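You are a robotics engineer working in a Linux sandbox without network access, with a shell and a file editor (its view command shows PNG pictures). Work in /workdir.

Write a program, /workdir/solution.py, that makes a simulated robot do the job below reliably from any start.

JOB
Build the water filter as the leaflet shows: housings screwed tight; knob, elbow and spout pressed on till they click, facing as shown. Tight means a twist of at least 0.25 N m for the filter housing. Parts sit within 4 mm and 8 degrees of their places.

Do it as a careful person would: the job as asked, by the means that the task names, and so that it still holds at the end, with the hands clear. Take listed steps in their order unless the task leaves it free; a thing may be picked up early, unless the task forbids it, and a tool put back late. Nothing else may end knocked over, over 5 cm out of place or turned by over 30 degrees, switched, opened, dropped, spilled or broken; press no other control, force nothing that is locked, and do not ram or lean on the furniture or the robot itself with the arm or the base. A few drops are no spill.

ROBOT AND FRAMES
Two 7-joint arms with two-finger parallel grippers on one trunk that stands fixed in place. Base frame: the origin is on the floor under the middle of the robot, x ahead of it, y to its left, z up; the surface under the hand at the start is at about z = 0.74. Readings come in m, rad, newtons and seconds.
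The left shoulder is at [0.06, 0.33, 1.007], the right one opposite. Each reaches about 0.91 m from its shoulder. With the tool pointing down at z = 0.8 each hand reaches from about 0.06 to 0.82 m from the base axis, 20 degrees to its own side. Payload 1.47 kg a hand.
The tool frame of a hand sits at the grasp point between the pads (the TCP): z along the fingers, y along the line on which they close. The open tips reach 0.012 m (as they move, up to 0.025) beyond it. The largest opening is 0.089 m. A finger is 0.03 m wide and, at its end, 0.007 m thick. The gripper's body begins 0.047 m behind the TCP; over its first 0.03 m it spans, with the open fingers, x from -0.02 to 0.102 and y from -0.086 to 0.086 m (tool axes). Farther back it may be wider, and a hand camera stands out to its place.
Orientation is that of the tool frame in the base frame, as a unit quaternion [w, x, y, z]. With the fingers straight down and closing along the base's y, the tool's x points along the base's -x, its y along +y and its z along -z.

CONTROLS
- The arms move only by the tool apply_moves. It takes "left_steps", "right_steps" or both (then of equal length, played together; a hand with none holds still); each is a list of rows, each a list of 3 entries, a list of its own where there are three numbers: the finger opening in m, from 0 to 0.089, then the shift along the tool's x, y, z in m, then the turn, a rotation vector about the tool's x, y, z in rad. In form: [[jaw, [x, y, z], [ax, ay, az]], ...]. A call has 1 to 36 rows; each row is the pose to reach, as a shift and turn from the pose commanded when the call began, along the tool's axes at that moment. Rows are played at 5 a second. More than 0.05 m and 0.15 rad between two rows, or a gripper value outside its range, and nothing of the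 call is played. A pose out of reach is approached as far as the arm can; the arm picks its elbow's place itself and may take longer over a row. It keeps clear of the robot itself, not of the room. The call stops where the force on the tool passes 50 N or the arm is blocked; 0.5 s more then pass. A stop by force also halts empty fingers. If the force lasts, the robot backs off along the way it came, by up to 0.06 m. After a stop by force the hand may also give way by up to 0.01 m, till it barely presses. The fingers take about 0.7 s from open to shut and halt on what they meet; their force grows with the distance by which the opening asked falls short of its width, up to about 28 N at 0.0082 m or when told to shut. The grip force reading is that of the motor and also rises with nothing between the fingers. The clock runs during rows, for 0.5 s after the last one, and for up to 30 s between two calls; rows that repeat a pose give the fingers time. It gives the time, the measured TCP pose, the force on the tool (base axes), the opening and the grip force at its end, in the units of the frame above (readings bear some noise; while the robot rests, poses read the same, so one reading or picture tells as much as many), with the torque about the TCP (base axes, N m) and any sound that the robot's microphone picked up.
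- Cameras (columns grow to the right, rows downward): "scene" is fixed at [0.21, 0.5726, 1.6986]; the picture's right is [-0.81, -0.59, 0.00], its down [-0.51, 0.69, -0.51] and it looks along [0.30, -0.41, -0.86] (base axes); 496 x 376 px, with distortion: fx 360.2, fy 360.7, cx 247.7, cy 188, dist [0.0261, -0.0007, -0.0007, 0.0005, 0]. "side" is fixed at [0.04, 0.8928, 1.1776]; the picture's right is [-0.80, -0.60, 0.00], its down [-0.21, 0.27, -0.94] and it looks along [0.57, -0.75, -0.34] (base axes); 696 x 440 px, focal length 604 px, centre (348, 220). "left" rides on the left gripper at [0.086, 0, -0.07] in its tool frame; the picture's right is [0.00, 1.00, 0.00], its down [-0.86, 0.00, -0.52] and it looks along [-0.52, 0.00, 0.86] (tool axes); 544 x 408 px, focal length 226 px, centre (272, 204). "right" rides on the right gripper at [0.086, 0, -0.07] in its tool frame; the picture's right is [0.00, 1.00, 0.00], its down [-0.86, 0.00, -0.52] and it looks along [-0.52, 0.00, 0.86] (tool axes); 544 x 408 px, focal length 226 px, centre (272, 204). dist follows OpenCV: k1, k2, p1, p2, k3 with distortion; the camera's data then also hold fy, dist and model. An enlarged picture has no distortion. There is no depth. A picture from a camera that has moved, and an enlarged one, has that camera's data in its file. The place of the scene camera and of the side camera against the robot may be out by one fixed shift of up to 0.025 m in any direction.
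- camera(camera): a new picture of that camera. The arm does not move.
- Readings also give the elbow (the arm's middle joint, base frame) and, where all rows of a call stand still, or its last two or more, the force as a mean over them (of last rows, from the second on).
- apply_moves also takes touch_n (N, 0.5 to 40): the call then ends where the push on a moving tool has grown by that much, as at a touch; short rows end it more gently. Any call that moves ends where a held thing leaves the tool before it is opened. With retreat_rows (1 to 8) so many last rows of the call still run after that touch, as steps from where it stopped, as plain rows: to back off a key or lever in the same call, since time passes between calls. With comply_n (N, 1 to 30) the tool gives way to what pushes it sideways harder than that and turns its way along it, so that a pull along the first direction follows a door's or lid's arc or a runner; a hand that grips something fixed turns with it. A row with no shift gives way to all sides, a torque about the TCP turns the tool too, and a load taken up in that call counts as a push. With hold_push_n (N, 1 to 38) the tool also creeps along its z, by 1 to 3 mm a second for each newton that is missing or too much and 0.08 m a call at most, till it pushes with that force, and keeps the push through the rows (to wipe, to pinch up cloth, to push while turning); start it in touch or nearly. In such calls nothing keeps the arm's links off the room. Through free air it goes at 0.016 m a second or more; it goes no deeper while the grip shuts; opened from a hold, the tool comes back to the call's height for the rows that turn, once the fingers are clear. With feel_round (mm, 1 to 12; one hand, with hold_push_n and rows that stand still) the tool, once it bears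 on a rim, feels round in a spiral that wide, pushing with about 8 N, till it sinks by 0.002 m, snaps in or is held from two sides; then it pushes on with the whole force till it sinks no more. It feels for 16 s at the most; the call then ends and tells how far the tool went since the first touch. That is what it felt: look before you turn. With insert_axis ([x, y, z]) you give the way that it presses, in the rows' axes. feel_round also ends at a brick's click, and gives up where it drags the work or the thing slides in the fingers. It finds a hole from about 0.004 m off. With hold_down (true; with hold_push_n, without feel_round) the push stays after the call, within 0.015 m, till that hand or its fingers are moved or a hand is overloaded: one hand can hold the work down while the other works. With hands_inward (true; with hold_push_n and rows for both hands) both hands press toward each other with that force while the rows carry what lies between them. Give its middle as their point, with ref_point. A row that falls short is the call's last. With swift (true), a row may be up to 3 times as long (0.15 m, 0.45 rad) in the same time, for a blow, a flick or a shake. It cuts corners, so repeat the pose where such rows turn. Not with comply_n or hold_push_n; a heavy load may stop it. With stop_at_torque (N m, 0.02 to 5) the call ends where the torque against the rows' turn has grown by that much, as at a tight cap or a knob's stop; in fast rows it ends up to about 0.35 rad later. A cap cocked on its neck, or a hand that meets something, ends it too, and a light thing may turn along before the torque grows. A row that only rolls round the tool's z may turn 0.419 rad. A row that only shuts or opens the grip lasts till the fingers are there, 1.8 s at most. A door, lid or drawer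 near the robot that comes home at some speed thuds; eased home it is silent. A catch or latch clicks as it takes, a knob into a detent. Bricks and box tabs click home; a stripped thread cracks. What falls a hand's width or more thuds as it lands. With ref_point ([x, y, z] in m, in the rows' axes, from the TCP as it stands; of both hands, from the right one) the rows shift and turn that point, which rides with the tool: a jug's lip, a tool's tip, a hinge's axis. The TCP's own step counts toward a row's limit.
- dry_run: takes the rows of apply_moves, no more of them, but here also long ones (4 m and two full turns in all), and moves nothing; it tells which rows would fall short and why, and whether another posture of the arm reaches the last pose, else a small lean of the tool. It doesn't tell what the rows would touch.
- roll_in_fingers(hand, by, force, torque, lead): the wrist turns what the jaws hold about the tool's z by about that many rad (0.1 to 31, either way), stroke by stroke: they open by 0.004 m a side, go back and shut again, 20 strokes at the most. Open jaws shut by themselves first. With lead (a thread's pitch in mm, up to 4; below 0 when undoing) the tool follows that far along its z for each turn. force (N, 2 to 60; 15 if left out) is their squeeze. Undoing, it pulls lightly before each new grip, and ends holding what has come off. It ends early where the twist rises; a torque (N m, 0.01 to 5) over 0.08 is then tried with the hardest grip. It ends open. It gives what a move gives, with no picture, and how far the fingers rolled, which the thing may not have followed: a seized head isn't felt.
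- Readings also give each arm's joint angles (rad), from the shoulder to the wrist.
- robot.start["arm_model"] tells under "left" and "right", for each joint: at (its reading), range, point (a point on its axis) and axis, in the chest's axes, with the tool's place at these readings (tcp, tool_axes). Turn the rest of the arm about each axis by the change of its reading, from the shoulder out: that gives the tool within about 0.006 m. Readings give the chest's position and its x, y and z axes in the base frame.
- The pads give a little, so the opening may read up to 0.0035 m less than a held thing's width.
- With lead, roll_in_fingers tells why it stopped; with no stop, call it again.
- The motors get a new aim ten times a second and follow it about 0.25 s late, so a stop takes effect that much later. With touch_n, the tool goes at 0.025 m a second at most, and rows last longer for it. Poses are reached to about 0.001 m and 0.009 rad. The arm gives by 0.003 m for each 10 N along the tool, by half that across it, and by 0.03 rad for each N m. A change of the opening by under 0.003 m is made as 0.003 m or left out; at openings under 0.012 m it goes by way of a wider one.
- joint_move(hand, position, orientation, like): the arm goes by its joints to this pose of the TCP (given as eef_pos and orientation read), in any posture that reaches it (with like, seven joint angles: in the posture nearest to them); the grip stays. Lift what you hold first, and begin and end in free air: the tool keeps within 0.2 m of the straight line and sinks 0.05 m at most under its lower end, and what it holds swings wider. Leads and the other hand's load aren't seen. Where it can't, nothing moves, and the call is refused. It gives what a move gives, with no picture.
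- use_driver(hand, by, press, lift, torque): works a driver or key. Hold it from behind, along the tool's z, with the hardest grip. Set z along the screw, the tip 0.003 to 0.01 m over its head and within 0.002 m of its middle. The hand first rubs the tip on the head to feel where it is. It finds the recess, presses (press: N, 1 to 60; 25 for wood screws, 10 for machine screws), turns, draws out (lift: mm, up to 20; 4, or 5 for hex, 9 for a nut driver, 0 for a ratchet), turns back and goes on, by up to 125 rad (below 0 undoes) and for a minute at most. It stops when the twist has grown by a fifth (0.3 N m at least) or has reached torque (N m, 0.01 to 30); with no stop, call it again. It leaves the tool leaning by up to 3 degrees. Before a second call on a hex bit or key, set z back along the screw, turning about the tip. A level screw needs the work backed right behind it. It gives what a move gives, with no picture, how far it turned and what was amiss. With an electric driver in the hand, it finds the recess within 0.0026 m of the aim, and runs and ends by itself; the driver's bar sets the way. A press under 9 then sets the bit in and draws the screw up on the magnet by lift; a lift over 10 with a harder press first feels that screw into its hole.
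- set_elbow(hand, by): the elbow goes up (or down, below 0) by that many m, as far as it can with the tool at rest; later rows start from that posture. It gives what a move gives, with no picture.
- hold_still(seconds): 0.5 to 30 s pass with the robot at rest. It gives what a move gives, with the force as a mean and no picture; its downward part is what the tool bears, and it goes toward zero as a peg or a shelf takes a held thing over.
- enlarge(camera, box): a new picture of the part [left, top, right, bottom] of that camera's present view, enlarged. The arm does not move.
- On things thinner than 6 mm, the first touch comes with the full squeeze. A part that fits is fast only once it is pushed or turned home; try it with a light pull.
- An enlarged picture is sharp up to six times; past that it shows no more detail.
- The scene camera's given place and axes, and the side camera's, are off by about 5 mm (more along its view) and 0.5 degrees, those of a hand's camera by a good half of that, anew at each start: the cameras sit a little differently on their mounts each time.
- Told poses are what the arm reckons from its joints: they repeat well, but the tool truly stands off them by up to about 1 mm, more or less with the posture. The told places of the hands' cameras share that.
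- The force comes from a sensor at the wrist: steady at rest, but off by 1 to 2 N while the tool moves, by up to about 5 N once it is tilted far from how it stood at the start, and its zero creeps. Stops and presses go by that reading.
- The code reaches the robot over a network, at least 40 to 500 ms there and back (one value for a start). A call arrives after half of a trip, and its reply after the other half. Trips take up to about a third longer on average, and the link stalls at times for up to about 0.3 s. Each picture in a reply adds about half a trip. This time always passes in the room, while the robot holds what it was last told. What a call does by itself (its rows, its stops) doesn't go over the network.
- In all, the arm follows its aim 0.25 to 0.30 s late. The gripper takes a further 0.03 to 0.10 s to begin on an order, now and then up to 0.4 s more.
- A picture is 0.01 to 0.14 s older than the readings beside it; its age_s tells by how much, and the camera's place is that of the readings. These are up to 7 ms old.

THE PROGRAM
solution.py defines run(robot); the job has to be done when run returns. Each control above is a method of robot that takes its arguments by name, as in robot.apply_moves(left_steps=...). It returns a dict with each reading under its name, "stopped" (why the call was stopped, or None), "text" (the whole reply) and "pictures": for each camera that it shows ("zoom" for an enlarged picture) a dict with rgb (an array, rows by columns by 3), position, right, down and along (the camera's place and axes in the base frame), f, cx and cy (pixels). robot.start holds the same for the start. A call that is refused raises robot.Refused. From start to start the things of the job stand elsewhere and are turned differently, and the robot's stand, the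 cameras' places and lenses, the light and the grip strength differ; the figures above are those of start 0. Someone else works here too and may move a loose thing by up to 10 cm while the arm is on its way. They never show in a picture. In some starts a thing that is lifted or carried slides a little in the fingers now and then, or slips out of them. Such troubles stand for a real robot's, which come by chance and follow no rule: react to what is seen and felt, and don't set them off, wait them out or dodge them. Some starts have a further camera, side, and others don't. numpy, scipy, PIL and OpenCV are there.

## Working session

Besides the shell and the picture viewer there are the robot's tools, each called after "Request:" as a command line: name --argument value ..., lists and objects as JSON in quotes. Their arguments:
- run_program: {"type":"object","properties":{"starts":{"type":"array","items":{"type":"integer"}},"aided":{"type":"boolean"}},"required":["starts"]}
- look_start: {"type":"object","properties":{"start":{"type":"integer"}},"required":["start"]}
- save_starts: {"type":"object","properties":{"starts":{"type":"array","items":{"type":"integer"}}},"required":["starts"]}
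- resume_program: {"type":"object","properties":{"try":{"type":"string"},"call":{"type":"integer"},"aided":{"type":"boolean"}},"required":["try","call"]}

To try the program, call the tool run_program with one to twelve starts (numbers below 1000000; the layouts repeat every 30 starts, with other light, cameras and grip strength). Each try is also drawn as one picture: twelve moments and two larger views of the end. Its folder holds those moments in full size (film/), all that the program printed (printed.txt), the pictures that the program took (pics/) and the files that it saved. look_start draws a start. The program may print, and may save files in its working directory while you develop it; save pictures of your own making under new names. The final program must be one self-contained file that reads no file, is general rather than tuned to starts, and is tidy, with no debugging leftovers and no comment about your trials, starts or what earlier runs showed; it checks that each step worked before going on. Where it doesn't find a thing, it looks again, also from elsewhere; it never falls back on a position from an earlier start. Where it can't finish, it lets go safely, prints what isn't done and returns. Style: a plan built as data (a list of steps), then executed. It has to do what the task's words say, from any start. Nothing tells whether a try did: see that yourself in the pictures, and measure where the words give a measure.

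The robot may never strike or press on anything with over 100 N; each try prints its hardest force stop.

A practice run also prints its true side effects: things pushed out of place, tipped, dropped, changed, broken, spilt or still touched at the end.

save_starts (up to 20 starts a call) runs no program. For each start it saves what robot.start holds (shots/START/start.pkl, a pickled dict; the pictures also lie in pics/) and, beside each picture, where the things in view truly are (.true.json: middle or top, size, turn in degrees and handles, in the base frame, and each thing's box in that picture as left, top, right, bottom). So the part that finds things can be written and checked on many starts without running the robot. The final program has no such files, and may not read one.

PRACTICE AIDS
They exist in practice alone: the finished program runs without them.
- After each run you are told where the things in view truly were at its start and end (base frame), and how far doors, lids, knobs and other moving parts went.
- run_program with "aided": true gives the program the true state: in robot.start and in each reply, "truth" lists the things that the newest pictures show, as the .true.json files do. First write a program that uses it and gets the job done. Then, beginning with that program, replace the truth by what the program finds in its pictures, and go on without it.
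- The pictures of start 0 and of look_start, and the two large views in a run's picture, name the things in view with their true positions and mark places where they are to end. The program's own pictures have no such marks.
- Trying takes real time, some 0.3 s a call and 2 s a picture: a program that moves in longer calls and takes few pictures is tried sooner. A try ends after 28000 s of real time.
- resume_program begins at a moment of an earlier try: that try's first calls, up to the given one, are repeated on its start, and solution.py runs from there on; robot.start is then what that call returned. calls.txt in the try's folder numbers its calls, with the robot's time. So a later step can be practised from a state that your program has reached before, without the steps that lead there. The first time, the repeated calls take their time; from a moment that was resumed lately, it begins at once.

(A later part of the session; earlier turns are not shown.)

```bash
cd /workdir; ls; wc -l src/*.py exp/*.py tools/*
```

```text
exp
pics
runs
shots
solution.py
src
start0
tools
    26 src/00_head.py
   188 src/10_geometry.py
    30 src/20_hand_model.py
    97 src/30_parts.py
   247 src/40_vision.py
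   154 src/45_finding.py
   117 src/47_scene.py
   135 src/50_motion.py
   152 src/60_planning.py
   156 src/70_handling.py
    65 exp/dbg.py
    17 exp/e1.py
    30 exp/e2.py
    15 exp/e3.py
    16 exp/e4.py
    21 exp/e5.py
    13 exp/e6.py
    25 exp/e7.py
    22 exp/e8.py
    38 exp/e9.py
    73 exp/lib0.py
     3 tools/build.sh
    17 tools/cal_left.pkl
    18 tools/cal_right.pkl
    20 tools/evalscene.py
    37 tools/lib.py
    66 tools/meas.py
    30 tools/meas2.py
    34 tools/meas3.py
    44 tools/meas4.py
    29 tools/meas_base.py
    14 tools/mont.py
    18 tools/ortho0.py
    13 tools/stats.py
  1980 total
```

```bash
cd /workdir; cat src/00_head.py src/10_geometry.py src/20_hand_model.py src/30_parts.py
```

```text
"""Build the water filter as its leaflet shows.

Every part has a simple solid model. The hand cameras find the parts by colour and
fit the models to the edges in the pictures; grips and paths are chosen against the
same models. PLAN, at the end, lists the steps; each is checked before the next.
"""
from collections import namedtuple
from functools import lru_cache
from itertools import product

import cv2
import numpy as np
from scipy.ndimage import maximum_filter
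from scipy.optimize import least_squares
from scipy.spatial.transform import Rotation

MM = 0.001
DEG = np.pi / 180
X, Y, Z = np.eye(3)
TABLE = 0.74


class Trouble(Exception):
    """A step did not go as planned; it may be tried again."""


# ---------------------------------------------------------------- geometry

def unit(v):
    return v / np.maximum(np.linalg.norm(v, axis=-1, keepdims=True), 1e-12)


def pose(position=(0, 0, 0), axes=np.eye(3)):
    T = np.eye(4)
    T[:3, :3], T[:3, 3] = axes, position
    return T


def shift(x=0.0, y=0.0, z=0.0):
    return pose((x, y, z))


def turn(axis, angle):
    return pose(axes=Rotation.from_rotvec(np.asarray(axis, float) * angle).as_matrix())


def nudge(six):
    return pose(six[:3], Rotation.from_rotvec(six[3:]).as_matrix())


def inverse(T):
    return pose(-T[:3, :3].T @ T[:3, 3], T[:3, :3].T)


def carry(T, points):
    return np.asarray(points) @ T[:3, :3].T + T[:3, 3]


def frame(position, z_axis, x_hint):
    z = unit(np.asarray(z_axis, float))
    y = unit(np.cross(z, x_hint))
    return pose(position, np.stack([np.cross(y, z), y, z], axis=1))


def rotation_vector(A, B):
    return Rotation.from_matrix(A[:3, :3].T @ B[:3, :3]).as_rotvec()


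def distance(A, B):
    return float(np.linalg.norm(A[:3, 3] - B[:3, 3]))


def angle_between(a, b):
    return float(np.arccos(np.clip(unit(a) @ unit(b), -1, 1)))


def heading(v):
    return float(np.arctan2(v[1], v[0]))


def wrapped(angle):
    return (angle + np.pi) % (2 * np.pi) - np.pi


def around(angles):
    return np.stack([np.cos(angles), np.sin(angles), np.zeros_like(angles)], axis=-1)


def slab(start, way, low, high):
    """Where lines run between two planes, as a span of their parameter."""
    way = np.where(np.abs(way) < 1e-12, 1e-12, way)
    a, b = (low - start) / way, (high - start) / way
    return np.minimum(a, b), np.maximum(a, b)


class Tube:
    """A cylinder with an optional bore, along the z of its own frame; sizes in mm."""

    def __init__(self, radius, low, high, bore=0, at=(0, 0, 0), axis=Z, colour=None,
                 bevel=0.3, edges="top foot sides"):
        self.pose = frame(np.array(at) * MM, axis, Y if abs(axis[0]) > 0.7 else X)
        self.radius, self.bore, self.bevel = radius * MM, bore * MM, bevel * MM
        self.low, self.high = low * MM, high * MM
        self.colour, self.edges = colour, edges

    def surface(self, gap):
        heights = np.linspace(self.low, self.high, int((self.high - self.low) / gap) + 2)
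        angles = np.linspace(0, 2 * np.pi, int(7 * self.radius / gap) + 4, endpoint=False)
        wall = (around(angles)[:, None] * self.radius + heights[:, None] * Z).reshape(-1, 3)
        return np.vstack([wall, around(angles[::3]) * self.bore + self.high * Z])

    def filling(self):
        """A few points well inside the material."""
        radius = (self.radius + self.bore) / 2 if self.bore else 0.6 * self.radius
        heights = np.linspace(self.low, self.high, int((self.high - self.low) / 0.025) + 3)[1:-1]
        ring = around(np.linspace(0, 2 * np.pi, 8 if radius > 4 * MM else 2, endpoint=False)) * radius
        return (ring[:, None] + heights[:, None] * Z).reshape(-1, 3)

    def outline(self, eye, gap):
        """Points and tangents of the rims and of the two sides as seen from the eye."""
        points, tangents = [np.zeros((0, 3))], [np.zeros((0, 3))]
        rims = [z for name, z in (("top", self.high - self.bevel), ("foot", self.low + self.bevel))
                if name in self.edges]
        for height, radius in product(rims, [self.radius - self.bevel] + [self.bore + self.bevel] * (self.bore > 0)):
            angles = np.linspace(0, 2 * np.pi, int(6.3 * radius / gap) + 6, endpoint=False)
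            points.append(around(angles) * radius + height * Z)
            tangents.append(around(angles + np.pi / 2))
        away = np.hypot(eye[0], eye[1])
        if "sides" in self.edges and away > 1.2 * self.radius:
            count = int((self.high - self.low) / gap) + 3
            heights = np.linspace(self.low, self.high, count)[1:-1, None] * Z
            for side in (-1, 1):
                angle = heading(eye) + side * np.arccos(self.radius / away)
                points.append(around(np.array(angle)) * self.radius + heights)
                tangents.append(np.tile(Z, (len(heights), 1)))
        return np.vstack(points), np.vstack(tangents)

    def blocks(self, points, eye, grow):
        """Which lines of sight from the points to the eye pass through the material."""
        way = eye - points
        a = np.maximum((way[:, :2] ** 2).sum(1), 1e-12)
        b = (way[:, :2] * points[:, :2]).sum(1)

        def span(radius):
            square = b * b - a * ((points[:, :2] ** 2).sum(1) - radius ** 2)
            root = np.where(square > 0, np.sqrt(np.abs(square)), -np.inf)
            return (-b - root) / a, (-b + root) / a

        first, last = slab(points[:, 2], way[:, 2], self.low - grow, self.high + grow)
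        enter, leave = span(self.radius + grow)
        first, last = np.maximum(np.maximum(first, enter), 0), np.minimum(np.minimum(last, leave), 1)
        if not self.bore:
            return first < last
        enter, leave = span(self.bore - grow)
        return (first < last) & ((first < enter) | (last > leave))

    def depth(self, points):
        """Distance from the points to the material, below zero inside."""
        radius = np.hypot(points[:, 0], points[:, 1])
        side = np.maximum(radius - self.radius, self.bore - radius if self.bore else -1)
        end = np.maximum(self.low - points[:, 2], points[:, 2] - self.high)
        return np.hypot(np.maximum(side, 0), np.maximum(end, 0)) + np.minimum(np.maximum(side, end), 0)


class Block:
    """A box given by its spans along x, y and z, in mm."""

    def __init__(self, x, y, z, placed=np.eye(4), colour=None, edges=""):
        spans = np.sort(np.array([x, y, z], float), axis=1) * MM
        self.pose = placed @ pose(spans.mean(1))
        self.half = (spans[:, 1] - spans[:, 0]) / 2
        self.colour, self.edges = colour, edges

    def lattice(self, half, gap):
        axes = [np.linspace(-h, h, int(2 * h / gap) + 2) for h in half]
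        return np.stack(np.meshgrid(*axes), axis=-1).reshape(-1, 3)

    def surface(self, gap):
        points = self.lattice(self.half, max(gap, self.half.max() / 12))
        return points[(np.abs(points) > self.half - 1e-9).any(1)]

    def filling(self):
        points = self.lattice(0.85 * self.half, self.half.max() / 4)
        return points[points[:, 2] > 0]

    def outline(self, eye, gap):
        """Points and tangents of the edges round the top face."""
        points, tangents = [np.zeros((0, 3))], [np.zeros((0, 3))]
        for along, side in product((0, 1), (-1, 1)) if self.edges else ():
            count = int(min(2 * self.half[along] / gap, 20)) + 2
            line = np.tile(self.half * (side, side, 1), (count, 1))
            line[:, along] = np.linspace(-0.9, 0.9, count) * self.half[along]
            points.append(line)
            tangents.append(np.tile(np.eye(3)[along], (count, 1)))
        return np.vstack(points), np.vstack(tangents)

    def blocks(self, points, eye, grow):
        first, last = slab(points, eye - points, -self.half - grow, self.half + grow)
        return np.maximum(first.max(1), 0) < np.minimum(last.min(1), 1)

    def depth(self, points):
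        out = np.abs(points) - self.half
        return np.linalg.norm(np.maximum(out, 0), axis=1) + np.minimum(out.max(1), 0)


def hidden(points, eye, placed_solids, grow):
    """Which points cannot be seen from the eye past (pose, solid) pairs."""
    result = np.zeros(len(points), bool)
    for T, solid in placed_solids:
        back = inverse(T @ solid.pose)
        result |= solid.blocks(carry(back, points), carry(back, eye), grow)
    return result


# ---------------------------------------------------------------- the hand's own shape

WIDEST = 0.089
PAD_HALF = 0.015
CAMERA_MOUNT = pose((0.086, 0, -0.07), np.array([[0, -0.8551, -0.5185], [1, 0, 0], [0, -0.5185, 0.8551]]))
WRIST_BACK, WRIST_ASIDE, UPPER_ARM, FOREARM = 0.247, 0.076, 0.2976, 0.351


def tip_reach(opening):
    """How far the fingertips stand beyond the TCP; they swing on links of 55 mm."""
    return np.sqrt(0.055 ** 2 - (opening / 2 - 0.009) ** 2) - 0.0305


def finger_solids(opening):
    half, tip = opening / 2 / MM, tip_reach(opening) / MM
    return [block for side in (-1, 1) for block in (
        Block((-15, 15), (side * half, side * (half + 7)), (tip - 38, tip)),
        Block((-10, 10), (side * half, side * (half + 14)), (tip - 40, tip - 9)),
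        Block((-17, 17), (side * max(half - 12, 0), side * (half + 20)), (-50, tip - 37)),
        Block((-9, 9), (side * half, side * (half + 43)), (-85, tip - 52)))]


HAND_BODY = [Block((-22, 22), (-51, 51), (-80, -47)),
             Block((-36, 36), (-52, 52), (-170, -80)),
             Block((-52, -25), (-18, 18), (-120, -76)),
             Block((70, 108), (-20, 20), (-92, -54)),
             Block((30, 90), (-8, 8), (-130, -80)),
             Tube(48, -300, -150)]


# ---------------------------------------------------------------- the parts

class Kind:
    """The shape of a part, upright as it is built in, and the ways it can lie on a top.

    Hints are shapes that only tell which colour is to be seen there.
    """

    def __init__(self, name, solids, rests=(), round_=True, hints=(), sure=True):
        self.name, self.solids, self.round, self.sure = name, solids, round_, sure
        self.cloud = np.vstack([carry(s.pose, s.surface(7 * MM)) for s in solids])
        self.centre = (self.cloud.min(0) + self.cloud.max(0)) / 2
        self.reach = np.linalg.norm(self.cloud - self.centre, axis=1).max()
        self.height = self.cloud[:, 2].max()
        self.rests = [self.resting(R) for R in rests]
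        tinted = [s for s in (*solids, *hints) if s.colour]
        self.colours = [(colour, np.vstack([carry(s.pose, s.filling()) for s in tinted if s.colour == colour]))
                        for colour in sorted({s.colour for s in tinted})]

    def resting(self, R):
        """The pose, turned by R, that has its middle over the origin and rests on z = 0."""
        middle = carry(R, self.centre)
        lowest = min(carry(R @ s.pose, s.surface(1.5 * MM))[:, 2].min() for s in self.solids)
        return shift(-middle[0], -middle[1], -lowest) @ R


class Thing:
    def __init__(self, kind, T):
        self.kind, self.pose = kind, T
        self.built_in = False

    @property
    def middle(self):
        return carry(self.pose, self.kind.centre)

    @property
    def lean(self):
        return angle_between(self.pose[:3, 2], Z)

    def placed_solids(self):
        return [(self.pose, solid) for solid in self.kind.solids]


def spout_solids():
    bend = np.linspace(0, np.pi, 11)
    course = [(0, 0, 31)] + [(35.5 * np.cos(a) - 35.5, 0, 106 + 35.5 * np.sin(a)) for a in bend]
    course = np.array(course + [(-71, 0, 92)], float)
    pipe = [Tube(4.6, 0, np.linalg.norm(b - a), at=a, axis=b - a, edges="sides", colour="busy")
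            for a, b in zip(course, course[1:])]
    return [Tube(5.5, -14, 0, edges=""), Tube(8.8, 0, 31)] + pipe


UPRIGHT, ON_SIDE, UPSIDE_DOWN = np.eye(4), turn(Y, 90 * DEG), turn(Y, 180 * DEG)
DECK = 32
NECKS = [(0, 85), (0, 0), (0, -85)]
INLET, OUTLET, VALVE, CUP_SEAT = (-71, 100), (10, -165), (-71, -85), (-60, -165)

BASE = Kind("base", [Block((-98, 46), (-196, 126), (0, DECK), colour="white")]
            + [Tube(22, 0, 14.5, 19.8, at=(*at, DECK), colour="dark") for at in NECKS]
            + [Tube(7, 0, 17, at=(*at, DECK), edges="") for at in NECKS]
            + [Tube(12, 0, 17, 5.8, at=(*at, DECK), colour="dark") for at in (INLET, OUTLET)]
            + [Tube(9.8, 0, 2, at=(*VALVE, DECK)), Tube(3.5, 2, 16, at=(*VALVE, DECK), edges=""),
               Tube(31, 0, 5, 29, at=(*CUP_SEAT, DECK), edges="")], [UPRIGHT], round_=False)
RING = Kind("sealing ring", [Tube(28, 0, 4, 23, colour="red", bevel=0.4)], [UPRIGHT])
CARTRIDGES = {name: Kind(name + " cartridge", [Tube(17.5, 0, 74, 7.7, colour=side)], [UPRIGHT, ON_SIDE],
                         hints=[Tube(17.5, 72, 74, 7.7, colour=top)])
              for name, side, top in (("white", "pale", "white"), ("black", "dark", "grey"), ("blue", "blue", "blue"))}
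PLUG = Kind("end plug", [Tube(7, 0, 8), Tube(15, 8, 18, colour="green", bevel=0.5)],
            [UPRIGHT, UPSIDE_DOWN, turn(Y, 45 * DEG)])
HOUSING = Kind("filter housing", [Tube(28.5, 0, 13, 24, colour="dark"),
                                  Tube(26, 13, 98, colour="glass", bevel=1)],
               [UPRIGHT, turn(Y, 91.7 * DEG), UPSIDE_DOWN])
KNOB = Kind("tap knob", [Tube(14, 0, 19, colour="dark", bevel=0.6)], [UPRIGHT, ON_SIDE])
ELBOW = Kind("inlet elbow", [Tube(5.5, 0, 16, colour="blue", bevel=0.6),
                             Tube(9.5, 16, 39.5, colour="blue", bevel=0.1),
                             Tube(7.3, 39.5, 42, edges="top"),
                             Tube(6.5, 8, 17, at=(0, 0, 32), axis=Y, colour="blue", bevel=0.1),
                             Tube(4.5, 17, 30, at=(0, 0, 32), axis=Y, colour="blue", bevel=0.6)],
             [turn(Y, side * 90 * DEG) @ turn(Z, -side * 9.6 * DEG) for side in (1, -1)], round_=False)
CUP = Kind("drip cup", [Tube(28, 0, 20, 25.3, colour="dark"), Tube(25.3, 0, 2, colour="dark", edges="")], [UPRIGHT])
GRATE = Kind("drip grate", [Tube(24.8, 0, 5, edges=""), Tube(28, 5, 13, edges=""),
                            Tube(27.2, 13, 15, colour="grey", edges="top")], [UPRIGHT])
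SPOUT = Kind("spout", spout_solids(), round_=False)

BOARD = 11
RACK = Kind("ring rack", [Block((-34, 34), (-126, 126), (0, BOARD), edges="top")]
            + [Block((side * 16, side * 35), (y - 3, y + 3), (BOARD, 21))
               for side in (-1, 1) for y in (-85, 0, 85)], round_=False)
STAND = Kind("spout stand", [Block((-45, 45), (-35, 125), (0, BOARD), edges="top"),
                             Tube(10, BOARD, 25), Tube(10, BOARD, 25, 5.8, at=(0, 90, 0))], round_=False)
IN_STAND = shift(z=25 * MM)
SLOPE = turn(Y, -55 * DEG)
LEAFLET = Kind("leaflet", [Block((0, 320), (-210, 210), (-3, 0), SLOPE, edges="top"),
                           Block((0, 180), (-210, 210), (0, 3))], round_=False,
               hints=[Block((5, 90), (-230, 230), (-1, 0), SLOPE, "grey"),
                      Block((-16, -6), (-210, 210), (0, 1), colour="wood")]
               + [Block((0, 90), (side * 218, side * 230), (-1, 0), SLOPE, "wood") for side in (-1, 1)])
```

```bash
cd /workdir; cat src/40_vision.py src/45_finding.py
```

```text
# ---------------------------------------------------------------- seeing

EDGE_FLOOR, EDGE_FULL = 0.008, 0.04
Marks = namedtuple("Marks", "view scale points pixels normals")


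def ramp(value, zero, one):
    return np.clip((value - zero) / (one - zero), 0, 1)


def tones(rgb):
    """Redness, blueness and lightness, as logarithms."""
    red, green, blue = np.moveaxis(np.log(cv2.GaussianBlur(rgb, (0, 0), 0.8) + 0.02), -1, 0)
    return np.stack([red - green, blue - green, green], axis=-1)


def colour_layers(tone):
    """How well each pixel fits the parts' colours, from its tone against the table's wood."""
    red, blue, light = np.moveaxis(tone, -1, 0)
    cool = blue - red
    plain = ramp(cool, 0.95, 0.75) * ramp(red + blue, -0.45, -0.25)
    grey = ramp(cool, 0.17, 0.35) * plain
    slope = np.hypot(*np.gradient(light))
    layers = {"grey": grey,
              "busy": ramp(cv2.GaussianBlur(slope, (0, 0), 1.5), 0.03, 0.09),
              "white": grey * ramp(light, -0.3, 0.1),
              "glass": grey * ramp(light, -0.7, -0.4) * ramp(light, 0.55, 0.25),
              "dark": np.maximum(grey * ramp(light, 0.15, -0.2), ramp(light, -0.9, -1.2) * plain),
              "pale": ramp(cool, 0.06, 0.2) * plain * ramp(light, -0.8, -0.3),
              "red": ramp(red, 0.12, 0.35),
              "green": ramp(red + blue, -0.4, -0.7) * ramp(red, -0.3, -0.5),
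              "blue": ramp(cool, 0.75, 1.05) * ramp(blue, 0.35, 0.5),
              "wood": ramp(np.hypot(red, blue), 0.22, 0.12) * ramp(light, -1.2, -0.9)}
    layers["other"] = 1 - layers["wood"]
    layers["ground"] = np.maximum(layers["wood"], grey * ramp(light, 0.0, 0.3))
    return {name: (255 * layer).astype(np.uint8) for name, layer in layers.items()}


class View:
    """One picture of a hand's camera, with the place that it was taken from."""

    def __init__(self, hand, picture):
        self.hand, self.opening = hand, hand.opening
        axes = np.stack([picture[name] for name in ("right", "down", "along")], axis=1)
        self.told = pose(picture["position"], Rotation.from_matrix(axes).as_matrix())
        self.tool = self.told @ inverse(CAMERA_MOUNT)
        self.focal = picture["f"]
        self.principal = np.array([picture["cx"], picture["cy"]]) - 0.5
        self.rgb = np.asarray(picture["rgb"], np.float32) / 255
        self.size = np.array(self.rgb.shape[1::-1])
        self.smooth = cv2.GaussianBlur(np.sqrt(self.rgb), (0, 0), 0.8)
        self.made = {}

    @property
    def camera(self):
        return self.told @ self.hand.lens_error

    def project(self, points, camera=None):
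        local = carry(inverse(self.camera if camera is None else camera), points)
        return self.focal * local[..., :2] / np.maximum(local[..., 2:], 1e-3) + self.principal

    def pixels_per_metre(self, point):
        return self.focal / max(carry(inverse(self.camera), point)[2], 0.03)

    def inside(self, pixels, margin=1):
        return ((pixels >= margin) & (pixels <= self.size - 1 - margin)).all(-1)

    def lookup(self, layer, pixels):
        cells = np.clip(np.rint(pixels), 0, self.size - 1).astype(int)
        return layer[cells[..., 1], cells[..., 0]]

    def own_solids(self):
        return [(self.tool, solid) for solid in finger_solids(self.opening) + HAND_BODY[:1]]

    def past(self, screens, margin):
        """Where the picture is not covered by (pose, solid) pairs, with a margin in pixels."""
        mask = np.ones(self.rgb.shape[:2], np.uint8)
        for T, solid in screens:
            points = carry(T @ solid.pose, solid.surface(0.01))
            points = points[carry(inverse(self.camera), points)[:, 2] > 0.01]
            if len(points):
                cv2.fillConvexPoly(mask, cv2.convexHull(self.project(points).astype(np.int32)), 0)
        mask[[0, -1]] = mask[:, [0, -1]] = 0
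        return cv2.erode(mask, np.ones((2 * margin + 1,) * 2, np.uint8)).astype(bool)

    def open_sight(self):
        if "open" not in self.made:
            self.made["open"] = self.past(self.own_solids(), 3)
        return self.made["open"]

    def edge_layers(self):
        """Edge strength from 0 to 255, for eight directions of the edge's normal."""
        if "edges" not in self.made:
            gx, gy = (cv2.Sobel(self.smooth, -1, *order, scale=1 / 8) for order in ((1, 0), (0, 1)))
            layers = []
            for c, s, _ in around(np.arange(8) * np.pi / 8):
                across = np.linalg.norm(c * gx + s * gy, axis=2)
                along = np.linalg.norm(c * gy - s * gx, axis=2)
                ridge = across - along - 0.5 * cv2.GaussianBlur(across, (0, 0), 2.5)
                layers.append(np.sqrt(np.clip((ridge - 0.002) / 0.025, 0, 1)) * 255)
            self.made["edges"] = np.stack(layers).astype(np.uint8)
        return self.made["edges"]

    def colour(self, name):
        if "colours" not in self.made:
            self.made["colours"] = colour_layers(tones(self.rgb) - self.hand.wood)
        return self.made["colours"][name]

    def marks(self, T, points, tangents):
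        """Model edge points that lie in the picture, with their pixels and normals."""
        pixels = self.project(carry(T, points))
        way = unit(self.project(carry(T, points + 1e-4 * tangents)) - pixels)
        keep = self.inside(pixels, 2)
        scale = self.pixels_per_metre(carry(T, points[keep].mean(0))) if keep.any() else 0.0
        return Marks(self, scale, points[keep], pixels[keep], way[keep, ::-1] * (1, -1))

    def shows(self, points, screens=()):
        """Which of the points lie in the picture, hidden neither by the hand nor by the screens."""
        pixels = self.project(points)
        seen = self.inside(pixels, 2)
        if np.linalg.norm(points - self.tool[:3, 3], axis=1).min() < 0.06:
            screens = self.own_solids() + list(screens)
        else:
            seen &= self.lookup(self.open_sight(), pixels)
        return seen & ~hidden(points, self.camera[:3, 3], screens, 0.0) if seen.any() else seen

    def may_show(self, kind, T):
        middle = carry(T, kind.centre)
        return self.inside(self.project(middle), -kind.reach * self.pixels_per_metre(middle))

    def visible_edges(self, T, kind, screens=()):
        eye = self.camera[:3, 3]
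        gap = max(2 * MM, 5 / self.pixels_per_metre(carry(T, kind.centre)))
        points, tangents = [], []
        for solid in kind.solids:
            p, t = solid.outline(carry(inverse(T @ solid.pose), eye), gap)
            points.append(carry(solid.pose, p))
            tangents.append(t @ solid.pose[:3, :3].T)
        points, tangents = np.vstack(points), np.vstack(tangents)
        keep = self.shows(carry(T, points), screens)
        keep &= ~hidden(carry(T, points), eye, [(T, s) for s in kind.solids], -0.7 * MM)
        return self.marks(T, points[keep], tangents[keep])

    def trace(self, marks, reach):
        """Search along each mark's normal; gives the edge's offset in pixels and a weight."""
        steps = np.arange(-np.ceil(reach) - 1.5, np.ceil(reach) + 1.6, 0.5)
        line = marks.pixels[:, None] + steps[:, None] * marks.normals[:, None]
        aside = marks.normals[:, None, ::-1] * (1.3, -1.3)
        profile = sum(cv2.remap(self.smooth, (line + k * aside).astype(np.float32), None, cv2.INTER_LINEAR,
                                borderMode=cv2.BORDER_REPLICATE) for k in (-1, 0, 1)) / 3
        slope = np.linalg.norm(profile[:, 2:] - profile[:, :-2], axis=2)
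        before, here, after = slope[:, :-2], slope[:, 1:-1], slope[:, 2:]
        merit = (np.minimum(here, EDGE_FULL) + 0.1 * here) * np.exp(-(steps[2:-2] / reach) ** 2)
        merit *= (here >= before) & (here >= after)
        best = (np.arange(len(merit)), merit.argmax(1))
        bend = np.minimum(before[best] - 2 * here[best] + after[best], -1e-9)
        offset = steps[2:-2][best[1]] + 0.5 * np.clip(0.5 * (before[best] - after[best]) / bend, -1, 1)
        return offset, np.clip((here[best] - EDGE_FLOOR) / EDGE_FULL, 0, 1) * (merit[best] > 0)


def settle(start, spread, reaches, gather, pixels_of):
    """Move parameters till model edges lie on picture edges.

    spread holds each parameter's prior deviation (0 keeps it fixed); gather(x) gives the
    marks, and pixels_of(x, i, marks) the pixels of the i-th of them. Each reach (in mm) is
    one round of search. Returns the parameters and the share of marks that met an edge.
    """
    x, free = np.array(start, float), np.flatnonzero(spread)
    prior = np.diag(1 / np.asarray(spread, float)[free] ** 2)
    support = 0.0
    for reach in reaches:
        rows = []
        for i, marks in enumerate(gather(x)):
            if len(marks.points) == 0:
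                continue
            span = float(np.clip(reach * MM * marks.scale, 2, 30))
            offset, weight = marks.view.trace(marks, span)
            slopes = [((pixels_of(x + 1e-5 * np.eye(len(x))[k], i, marks) - marks.pixels)
                       * marks.normals).sum(1) / 1e-5 for k in free]
            close = max(0.9, 0.35 * MM * marks.scale)
            rows.append(np.column_stack([offset, weight, np.full(len(offset), span),
                                         np.full(len(offset), close)] + slopes))
        if not rows:
            return x, 0.0
        table = np.vstack(rows)
        (offset, weight, span, close), J = table[:, :4].T, table[:, 4:]
        step = np.zeros(len(free))
        for width in (0.6, 0.4, 0.3, 0.25):
            w = weight / (1 + ((offset - J @ step) / (width * span)) ** 2) ** 2 / close ** 2
            step = np.linalg.solve(J.T @ (J * w[:, None]) + prior, J.T @ (w * offset) - prior @ x[free])
        x[free] += step
        support = float(np.mean(np.minimum(3 * weight, 1) * (np.abs(offset - J @ step) < close)))
    return x, support


def moved(T, kind, six, axes):
    """T shifted and turned about the part's middle, along and about the given axes."""
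    pivot = pose(carry(T, kind.centre), axes)
    return pivot @ nudge(six) @ inverse(pivot) @ T


def fit(kind, T, views, spread, reaches=(2, 1.2, 0.7), screens=(), axes=np.eye(3), begin=None):
    """Refine a pose; spread is in mm and degrees. Returns the pose and its edge support."""
    def gather(x):
        return [v.visible_edges(moved(T, kind, x, axes), kind, screens) for v in views]

    def pixels_of(x, _, marks):
        return marks.view.project(carry(moved(T, kind, x, axes), marks.points))

    spread = np.array(spread, float) * np.repeat([MM, DEG], 3)
    x, support = settle(np.zeros(6) if begin is None else begin, spread, reaches, gather, pixels_of)
    return moved(T, kind, x, axes), support


def sweep(kind, T, views, spans, screens=(), axes=np.eye(3)):
    """Try a grid of small moves (spans in mm and degrees); gives the best, and how it meets edges."""
    marks = [m for m in (v.visible_edges(T, kind, screens) for v in views) if len(m.points)]
    if not marks:
        return np.zeros(6), 0.0
    pixel = 1 / max(m.scale for m in marks)
    spans = np.array(spans, float) * np.repeat([MM, DEG], 3)
    steps = np.repeat([pixel, pixel / kind.reach], 3) * 1.2
    while np.prod(2 * np.ceil(spans / steps) + 1) > 4000:
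        steps *= 1.15
    grid = np.array(list(product(*(np.linspace(-s, s, 2 * int(np.ceil(s / d)) + 1) for s, d in zip(spans, steps)))))
    total = np.zeros(len(grid))
    for m in marks:
        some = slice(None, None, len(m.points) // 120 + 1)
        points, pixels, normals = m.points[some], m.pixels[some], m.normals[some]
        slopes = np.stack([m.view.project(carry(moved(T, kind, 1e-5 * e, axes), points)) - pixels
                           for e in np.eye(6)]) / 1e-5
        cells = np.clip(np.rint(pixels + np.tensordot(grid, slopes, 1)), 0, m.view.size - 1).astype(int)
        bins = np.rint(np.arctan2(normals[:, 1], normals[:, 0]) * 8 / np.pi).astype(int) % 8
        slack = int(steps[0] * m.scale / 2.5)
        layers = m.view.edge_layers()
        if slack:
            layers = np.stack([cv2.dilate(layer, np.ones((2 * slack + 1,) * 2, np.uint8)) for layer in layers])
        total += layers[bins, cells[..., 1], cells[..., 0]].mean(1) * len(m.points)
    return grid[total.argmax()], total.max() / 255 / sum(len(m.points) for m in marks)


def locate(kind, T, views, spans, screens=(), axes=np.eye(3)):
    """Find a part within the spans (mm and degrees) of a guessed pose."""
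    begin = sweep(kind, T, views, spans, screens, axes)[0]
    return fit(kind, T, views, spans, screens=screens, axes=axes, begin=begin)




# ---------------------------------------------------------------- finding

CELL = 0.004
WORK_AREA = ((0.24, -0.72), (1.0, 0.72))
Find = namedtuple("Find", "score kind pose")


def wood_tone(views):
    samples = np.vstack([tones(v.rgb)[v.open_sight()][::17] for v in views])
    return np.median(samples[samples[:, 0] - samples[:, 1] > 0.25], axis=0)


def halo(kind):
    """Points on the table round a part that rests over the origin."""
    return around(np.arange(12) * np.pi / 6) * (kind.reach + 0.012) + TABLE * Z


class ColourMap:
    """The colours that a set of views shows on level grids over an area."""

    def __init__(self, views, area=WORK_AREA, screens=()):
        self.sights = [(v, (v.open_sight() & v.past(screens, 2)).astype(np.float32)) for v in views]
        self.corner = np.array(area[0])
        self.shape = tuple(np.ceil((area[1] - self.corner) / CELL).astype(int))
        self.levels = {}

    def warp(self, view, layer, z):
        grid = np.array([[0, CELL, self.corner[0]], [CELL, 0, self.corner[1]], [0, 0, z], [0, 0, 1]])
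        lens = np.array([[view.focal, 0, view.principal[0]], [0, view.focal, view.principal[1]], [0, 0, 1]])
        return cv2.warpPerspective(layer, lens @ (inverse(view.camera) @ grid)[:3], self.shape[::-1],
                                   flags=cv2.INTER_LINEAR | cv2.WARP_INVERSE_MAP).astype(np.float32)

    def level(self, colour, z):
        """The mean fit to a colour at a height, over the views that show the place."""
        key = colour, round(z / 0.006)
        if key not in self.levels:
            total, weight = 0.0, 0.3
            for view, sight in self.sights:
                seen = self.warp(view, sight, key[1] * 0.006)
                total = total + seen * self.warp(view, view.colour(colour), key[1] * 0.006) / 255
                weight = weight + seen
            self.levels[key] = total / weight
        return self.levels[key]

    def share(self, colour, points):
        """For each cell, how well the points fit a colour if their origin is moved there."""
        total = np.zeros(self.shape, np.float32)
        for x, y, z in points:
            move = np.array([[1, 0, -round(y / CELL)], [0, 1, -round(x / CELL)]], np.float32)
            total += cv2.warpAffine(self.level(colour, z), move, self.shape[::-1], flags=cv2.INTER_NEAREST)
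        return total / len(points)

    def match(self, kind, T):
        shares = [self.share(colour, carry(T, points)) for colour, points in kind.colours]
        if kind.reach < 0.1:
            ground = self.share("ground", halo(kind))
            return (np.mean(shares, axis=0) + np.min(shares, axis=0)) / 2 * np.sqrt(ground)
        return np.mean(shares, axis=0)

    def places(self, kind, rests, yaws):
        """The likeliest places by colour alone, best first, each with the poses worth trying there."""
        groups = [[turn(Z, yaw) @ rest for yaw in ([0] if kind.round and abs(rest[2, 2]) > 0.99 else yaws)]
                  for rest in rests]
        matches = [np.stack([self.match(kind, T) for T in group]) for group in groups]
        best = cv2.GaussianBlur(np.concatenate(matches).max(0), (0, 0), 0.8)
        cells = np.argwhere((best == maximum_filter(best, 5)) & (best > 0.2))
        for i, j in sorted(cells, key=lambda cell: -best[cell[0], cell[1]]):
            poses = []
            for group, match in zip(groups, matches):
                near = match[:, max(i - 2, 0):i + 3, max(j - 2, 0):j + 3]
                by_yaw = near.max((1, 2))
                peaks = np.flatnonzero(by_yaw >= maximum_filter(by_yaw, 3, mode="wrap"))
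                for k in sorted(peaks, key=lambda k: -by_yaw[k])[:3]:
                    cell = np.array(np.unravel_index(near[k].argmax(), near[k].shape)) + np.maximum((i - 2, j - 2), 0)
                    if by_yaw[k] > 0.75 * best[i, j]:
                        poses.append(shift(*(self.corner + CELL * cell)) @ group[k])
            yield poses


def colour_share(colour, points, views, screens):
    values = np.concatenate([v.lookup(v.colour(colour), v.project(points)[v.shows(points, screens)])
                             for v in views] + [[]])
    return values.sum() / 255 / (len(values) + 0.2 * len(points))


def colour_fit(kind, T, views, screens=()):
    """How well the pictures show the part's colours where T puts it."""
    return float(np.mean([colour_share(colour, carry(T, points), views, screens) for colour, points in kind.colours]))


def examine(kind, poses, views, screens=()):
    """Fit the best of some rough poses to the pictures, and score it by edges and colour."""
    views = [v for v in views if v.may_show(kind, poses[0])]
    tries = []
    for T in poses:
        spans = (8, 8, 0, 0, 0, 0 if kind.round and abs(T[2, 2]) > 0.99 else 10)
        begin, edges = sweep(kind, T, views, spans, screens)
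        colour = colour_fit(kind, moved(T, kind, begin, np.eye(3)), views, screens)
        tries.append((edges * np.sqrt(colour) * (1.1 if T[2, 2] > 0.99 else 1), T, spans, begin))
    _, T, spans, begin = max(tries, key=lambda one: one[0])
    T, support = fit(kind, T, views, spans, screens=screens, begin=begin)
    alone = 1.0
    if kind.reach < 0.1:
        ring = halo(kind) + carry(T, kind.centre) * (1, 1, 0)
        alone = ramp(colour_share("ground", ring, views, [*screens, *Thing(kind, T).placed_solids()]), -0.3, 0.5)
    return Find(support * np.sqrt(colour_fit(kind, T, views, screens)) * alone, kind, T)


def pad_outline(opening):
    """Points and tangents along the edges of the two pads, in the tool's frame."""
    tip, points, tangents = tip_reach(opening) - 0.8 * MM, [], []
    for y in (-opening / 2, opening / 2):
        for start, way, length in (((-14.7 * MM, y, tip - 3 * MM), -Z, 20),
                                   ((-12 * MM, y, tip), X, 24),
                                   ((14.7 * MM, y + np.sign(y) * 1.5 * MM, tip), np.sign(y) * Y, 4)):
            points.append(np.array(start) + np.arange(length)[:, None] * MM * way)
            tangents.append(np.tile(way, (length, 1)))
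    return np.vstack(points), np.vstack(tangents)


def calibrate(hand, base, base_views, pad_view):
    """Find how the camera truly sits on the hand, from pictures of the base and of the pads.

    The unknowns are the camera's offset (6), the base's offset (6) and the pads' gap (1).
    """
    spread = np.array([3, 3, 6, 0, 0, 0, 5, 5, 1, 0, 0, 0, 0.01]) * MM
    spread[[3, 4, 5, 9, 10, 11, 12]] = 0.5 * DEG, 0.5 * DEG, 0.5 * DEG, 0.1 * DEG, 0.1 * DEG, 2 * DEG, 0.01
    hand.lens_error = np.eye(4)
    corners = np.array([(*at, DECK + 8) for at in NECKS + [INLET, OUTLET]]) * MM
    sighted = [v.project(carry(locate(BASE, base, [v], (12, 12, 6, 0, 0, 1.5))[0], corners)) for v in base_views]

    def placed(x, i):
        if i < len(base_views):
            return moved(base, BASE, x[6:12], np.eye(3))
        return pad_view.tool @ np.diag([1, 1 + x[12], 1, 1])

    def pixels(x, i, view, points):
        return view.project(carry(placed(x, i), points), view.told @ nudge(x[:6]))

    def gather(x):
        hand.lens_error = nudge(x[:6])
        marks = [v.visible_edges(placed(x, 0), BASE) for v in base_views]
        return marks + [pad_view.marks(placed(x, len(marks)), *pad_outline(pad_view.opening))]

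    def misfit(x):
        return np.concatenate([(pixels(x, i, v, corners) - sighted[i]).ravel()
                               for i, v in enumerate(base_views)] + [x / spread])

    rough = least_squares(misfit, np.zeros(13), x_scale=spread, loss="soft_l1").x
    x, support = settle(rough, spread, (2, 1.5, 1, 0.7, 0.6), gather, lambda x, i, m: pixels(x, i, m.view, m.points))
    hand.lens_error = nudge(x[:6])
    return placed(x, 0), support
```

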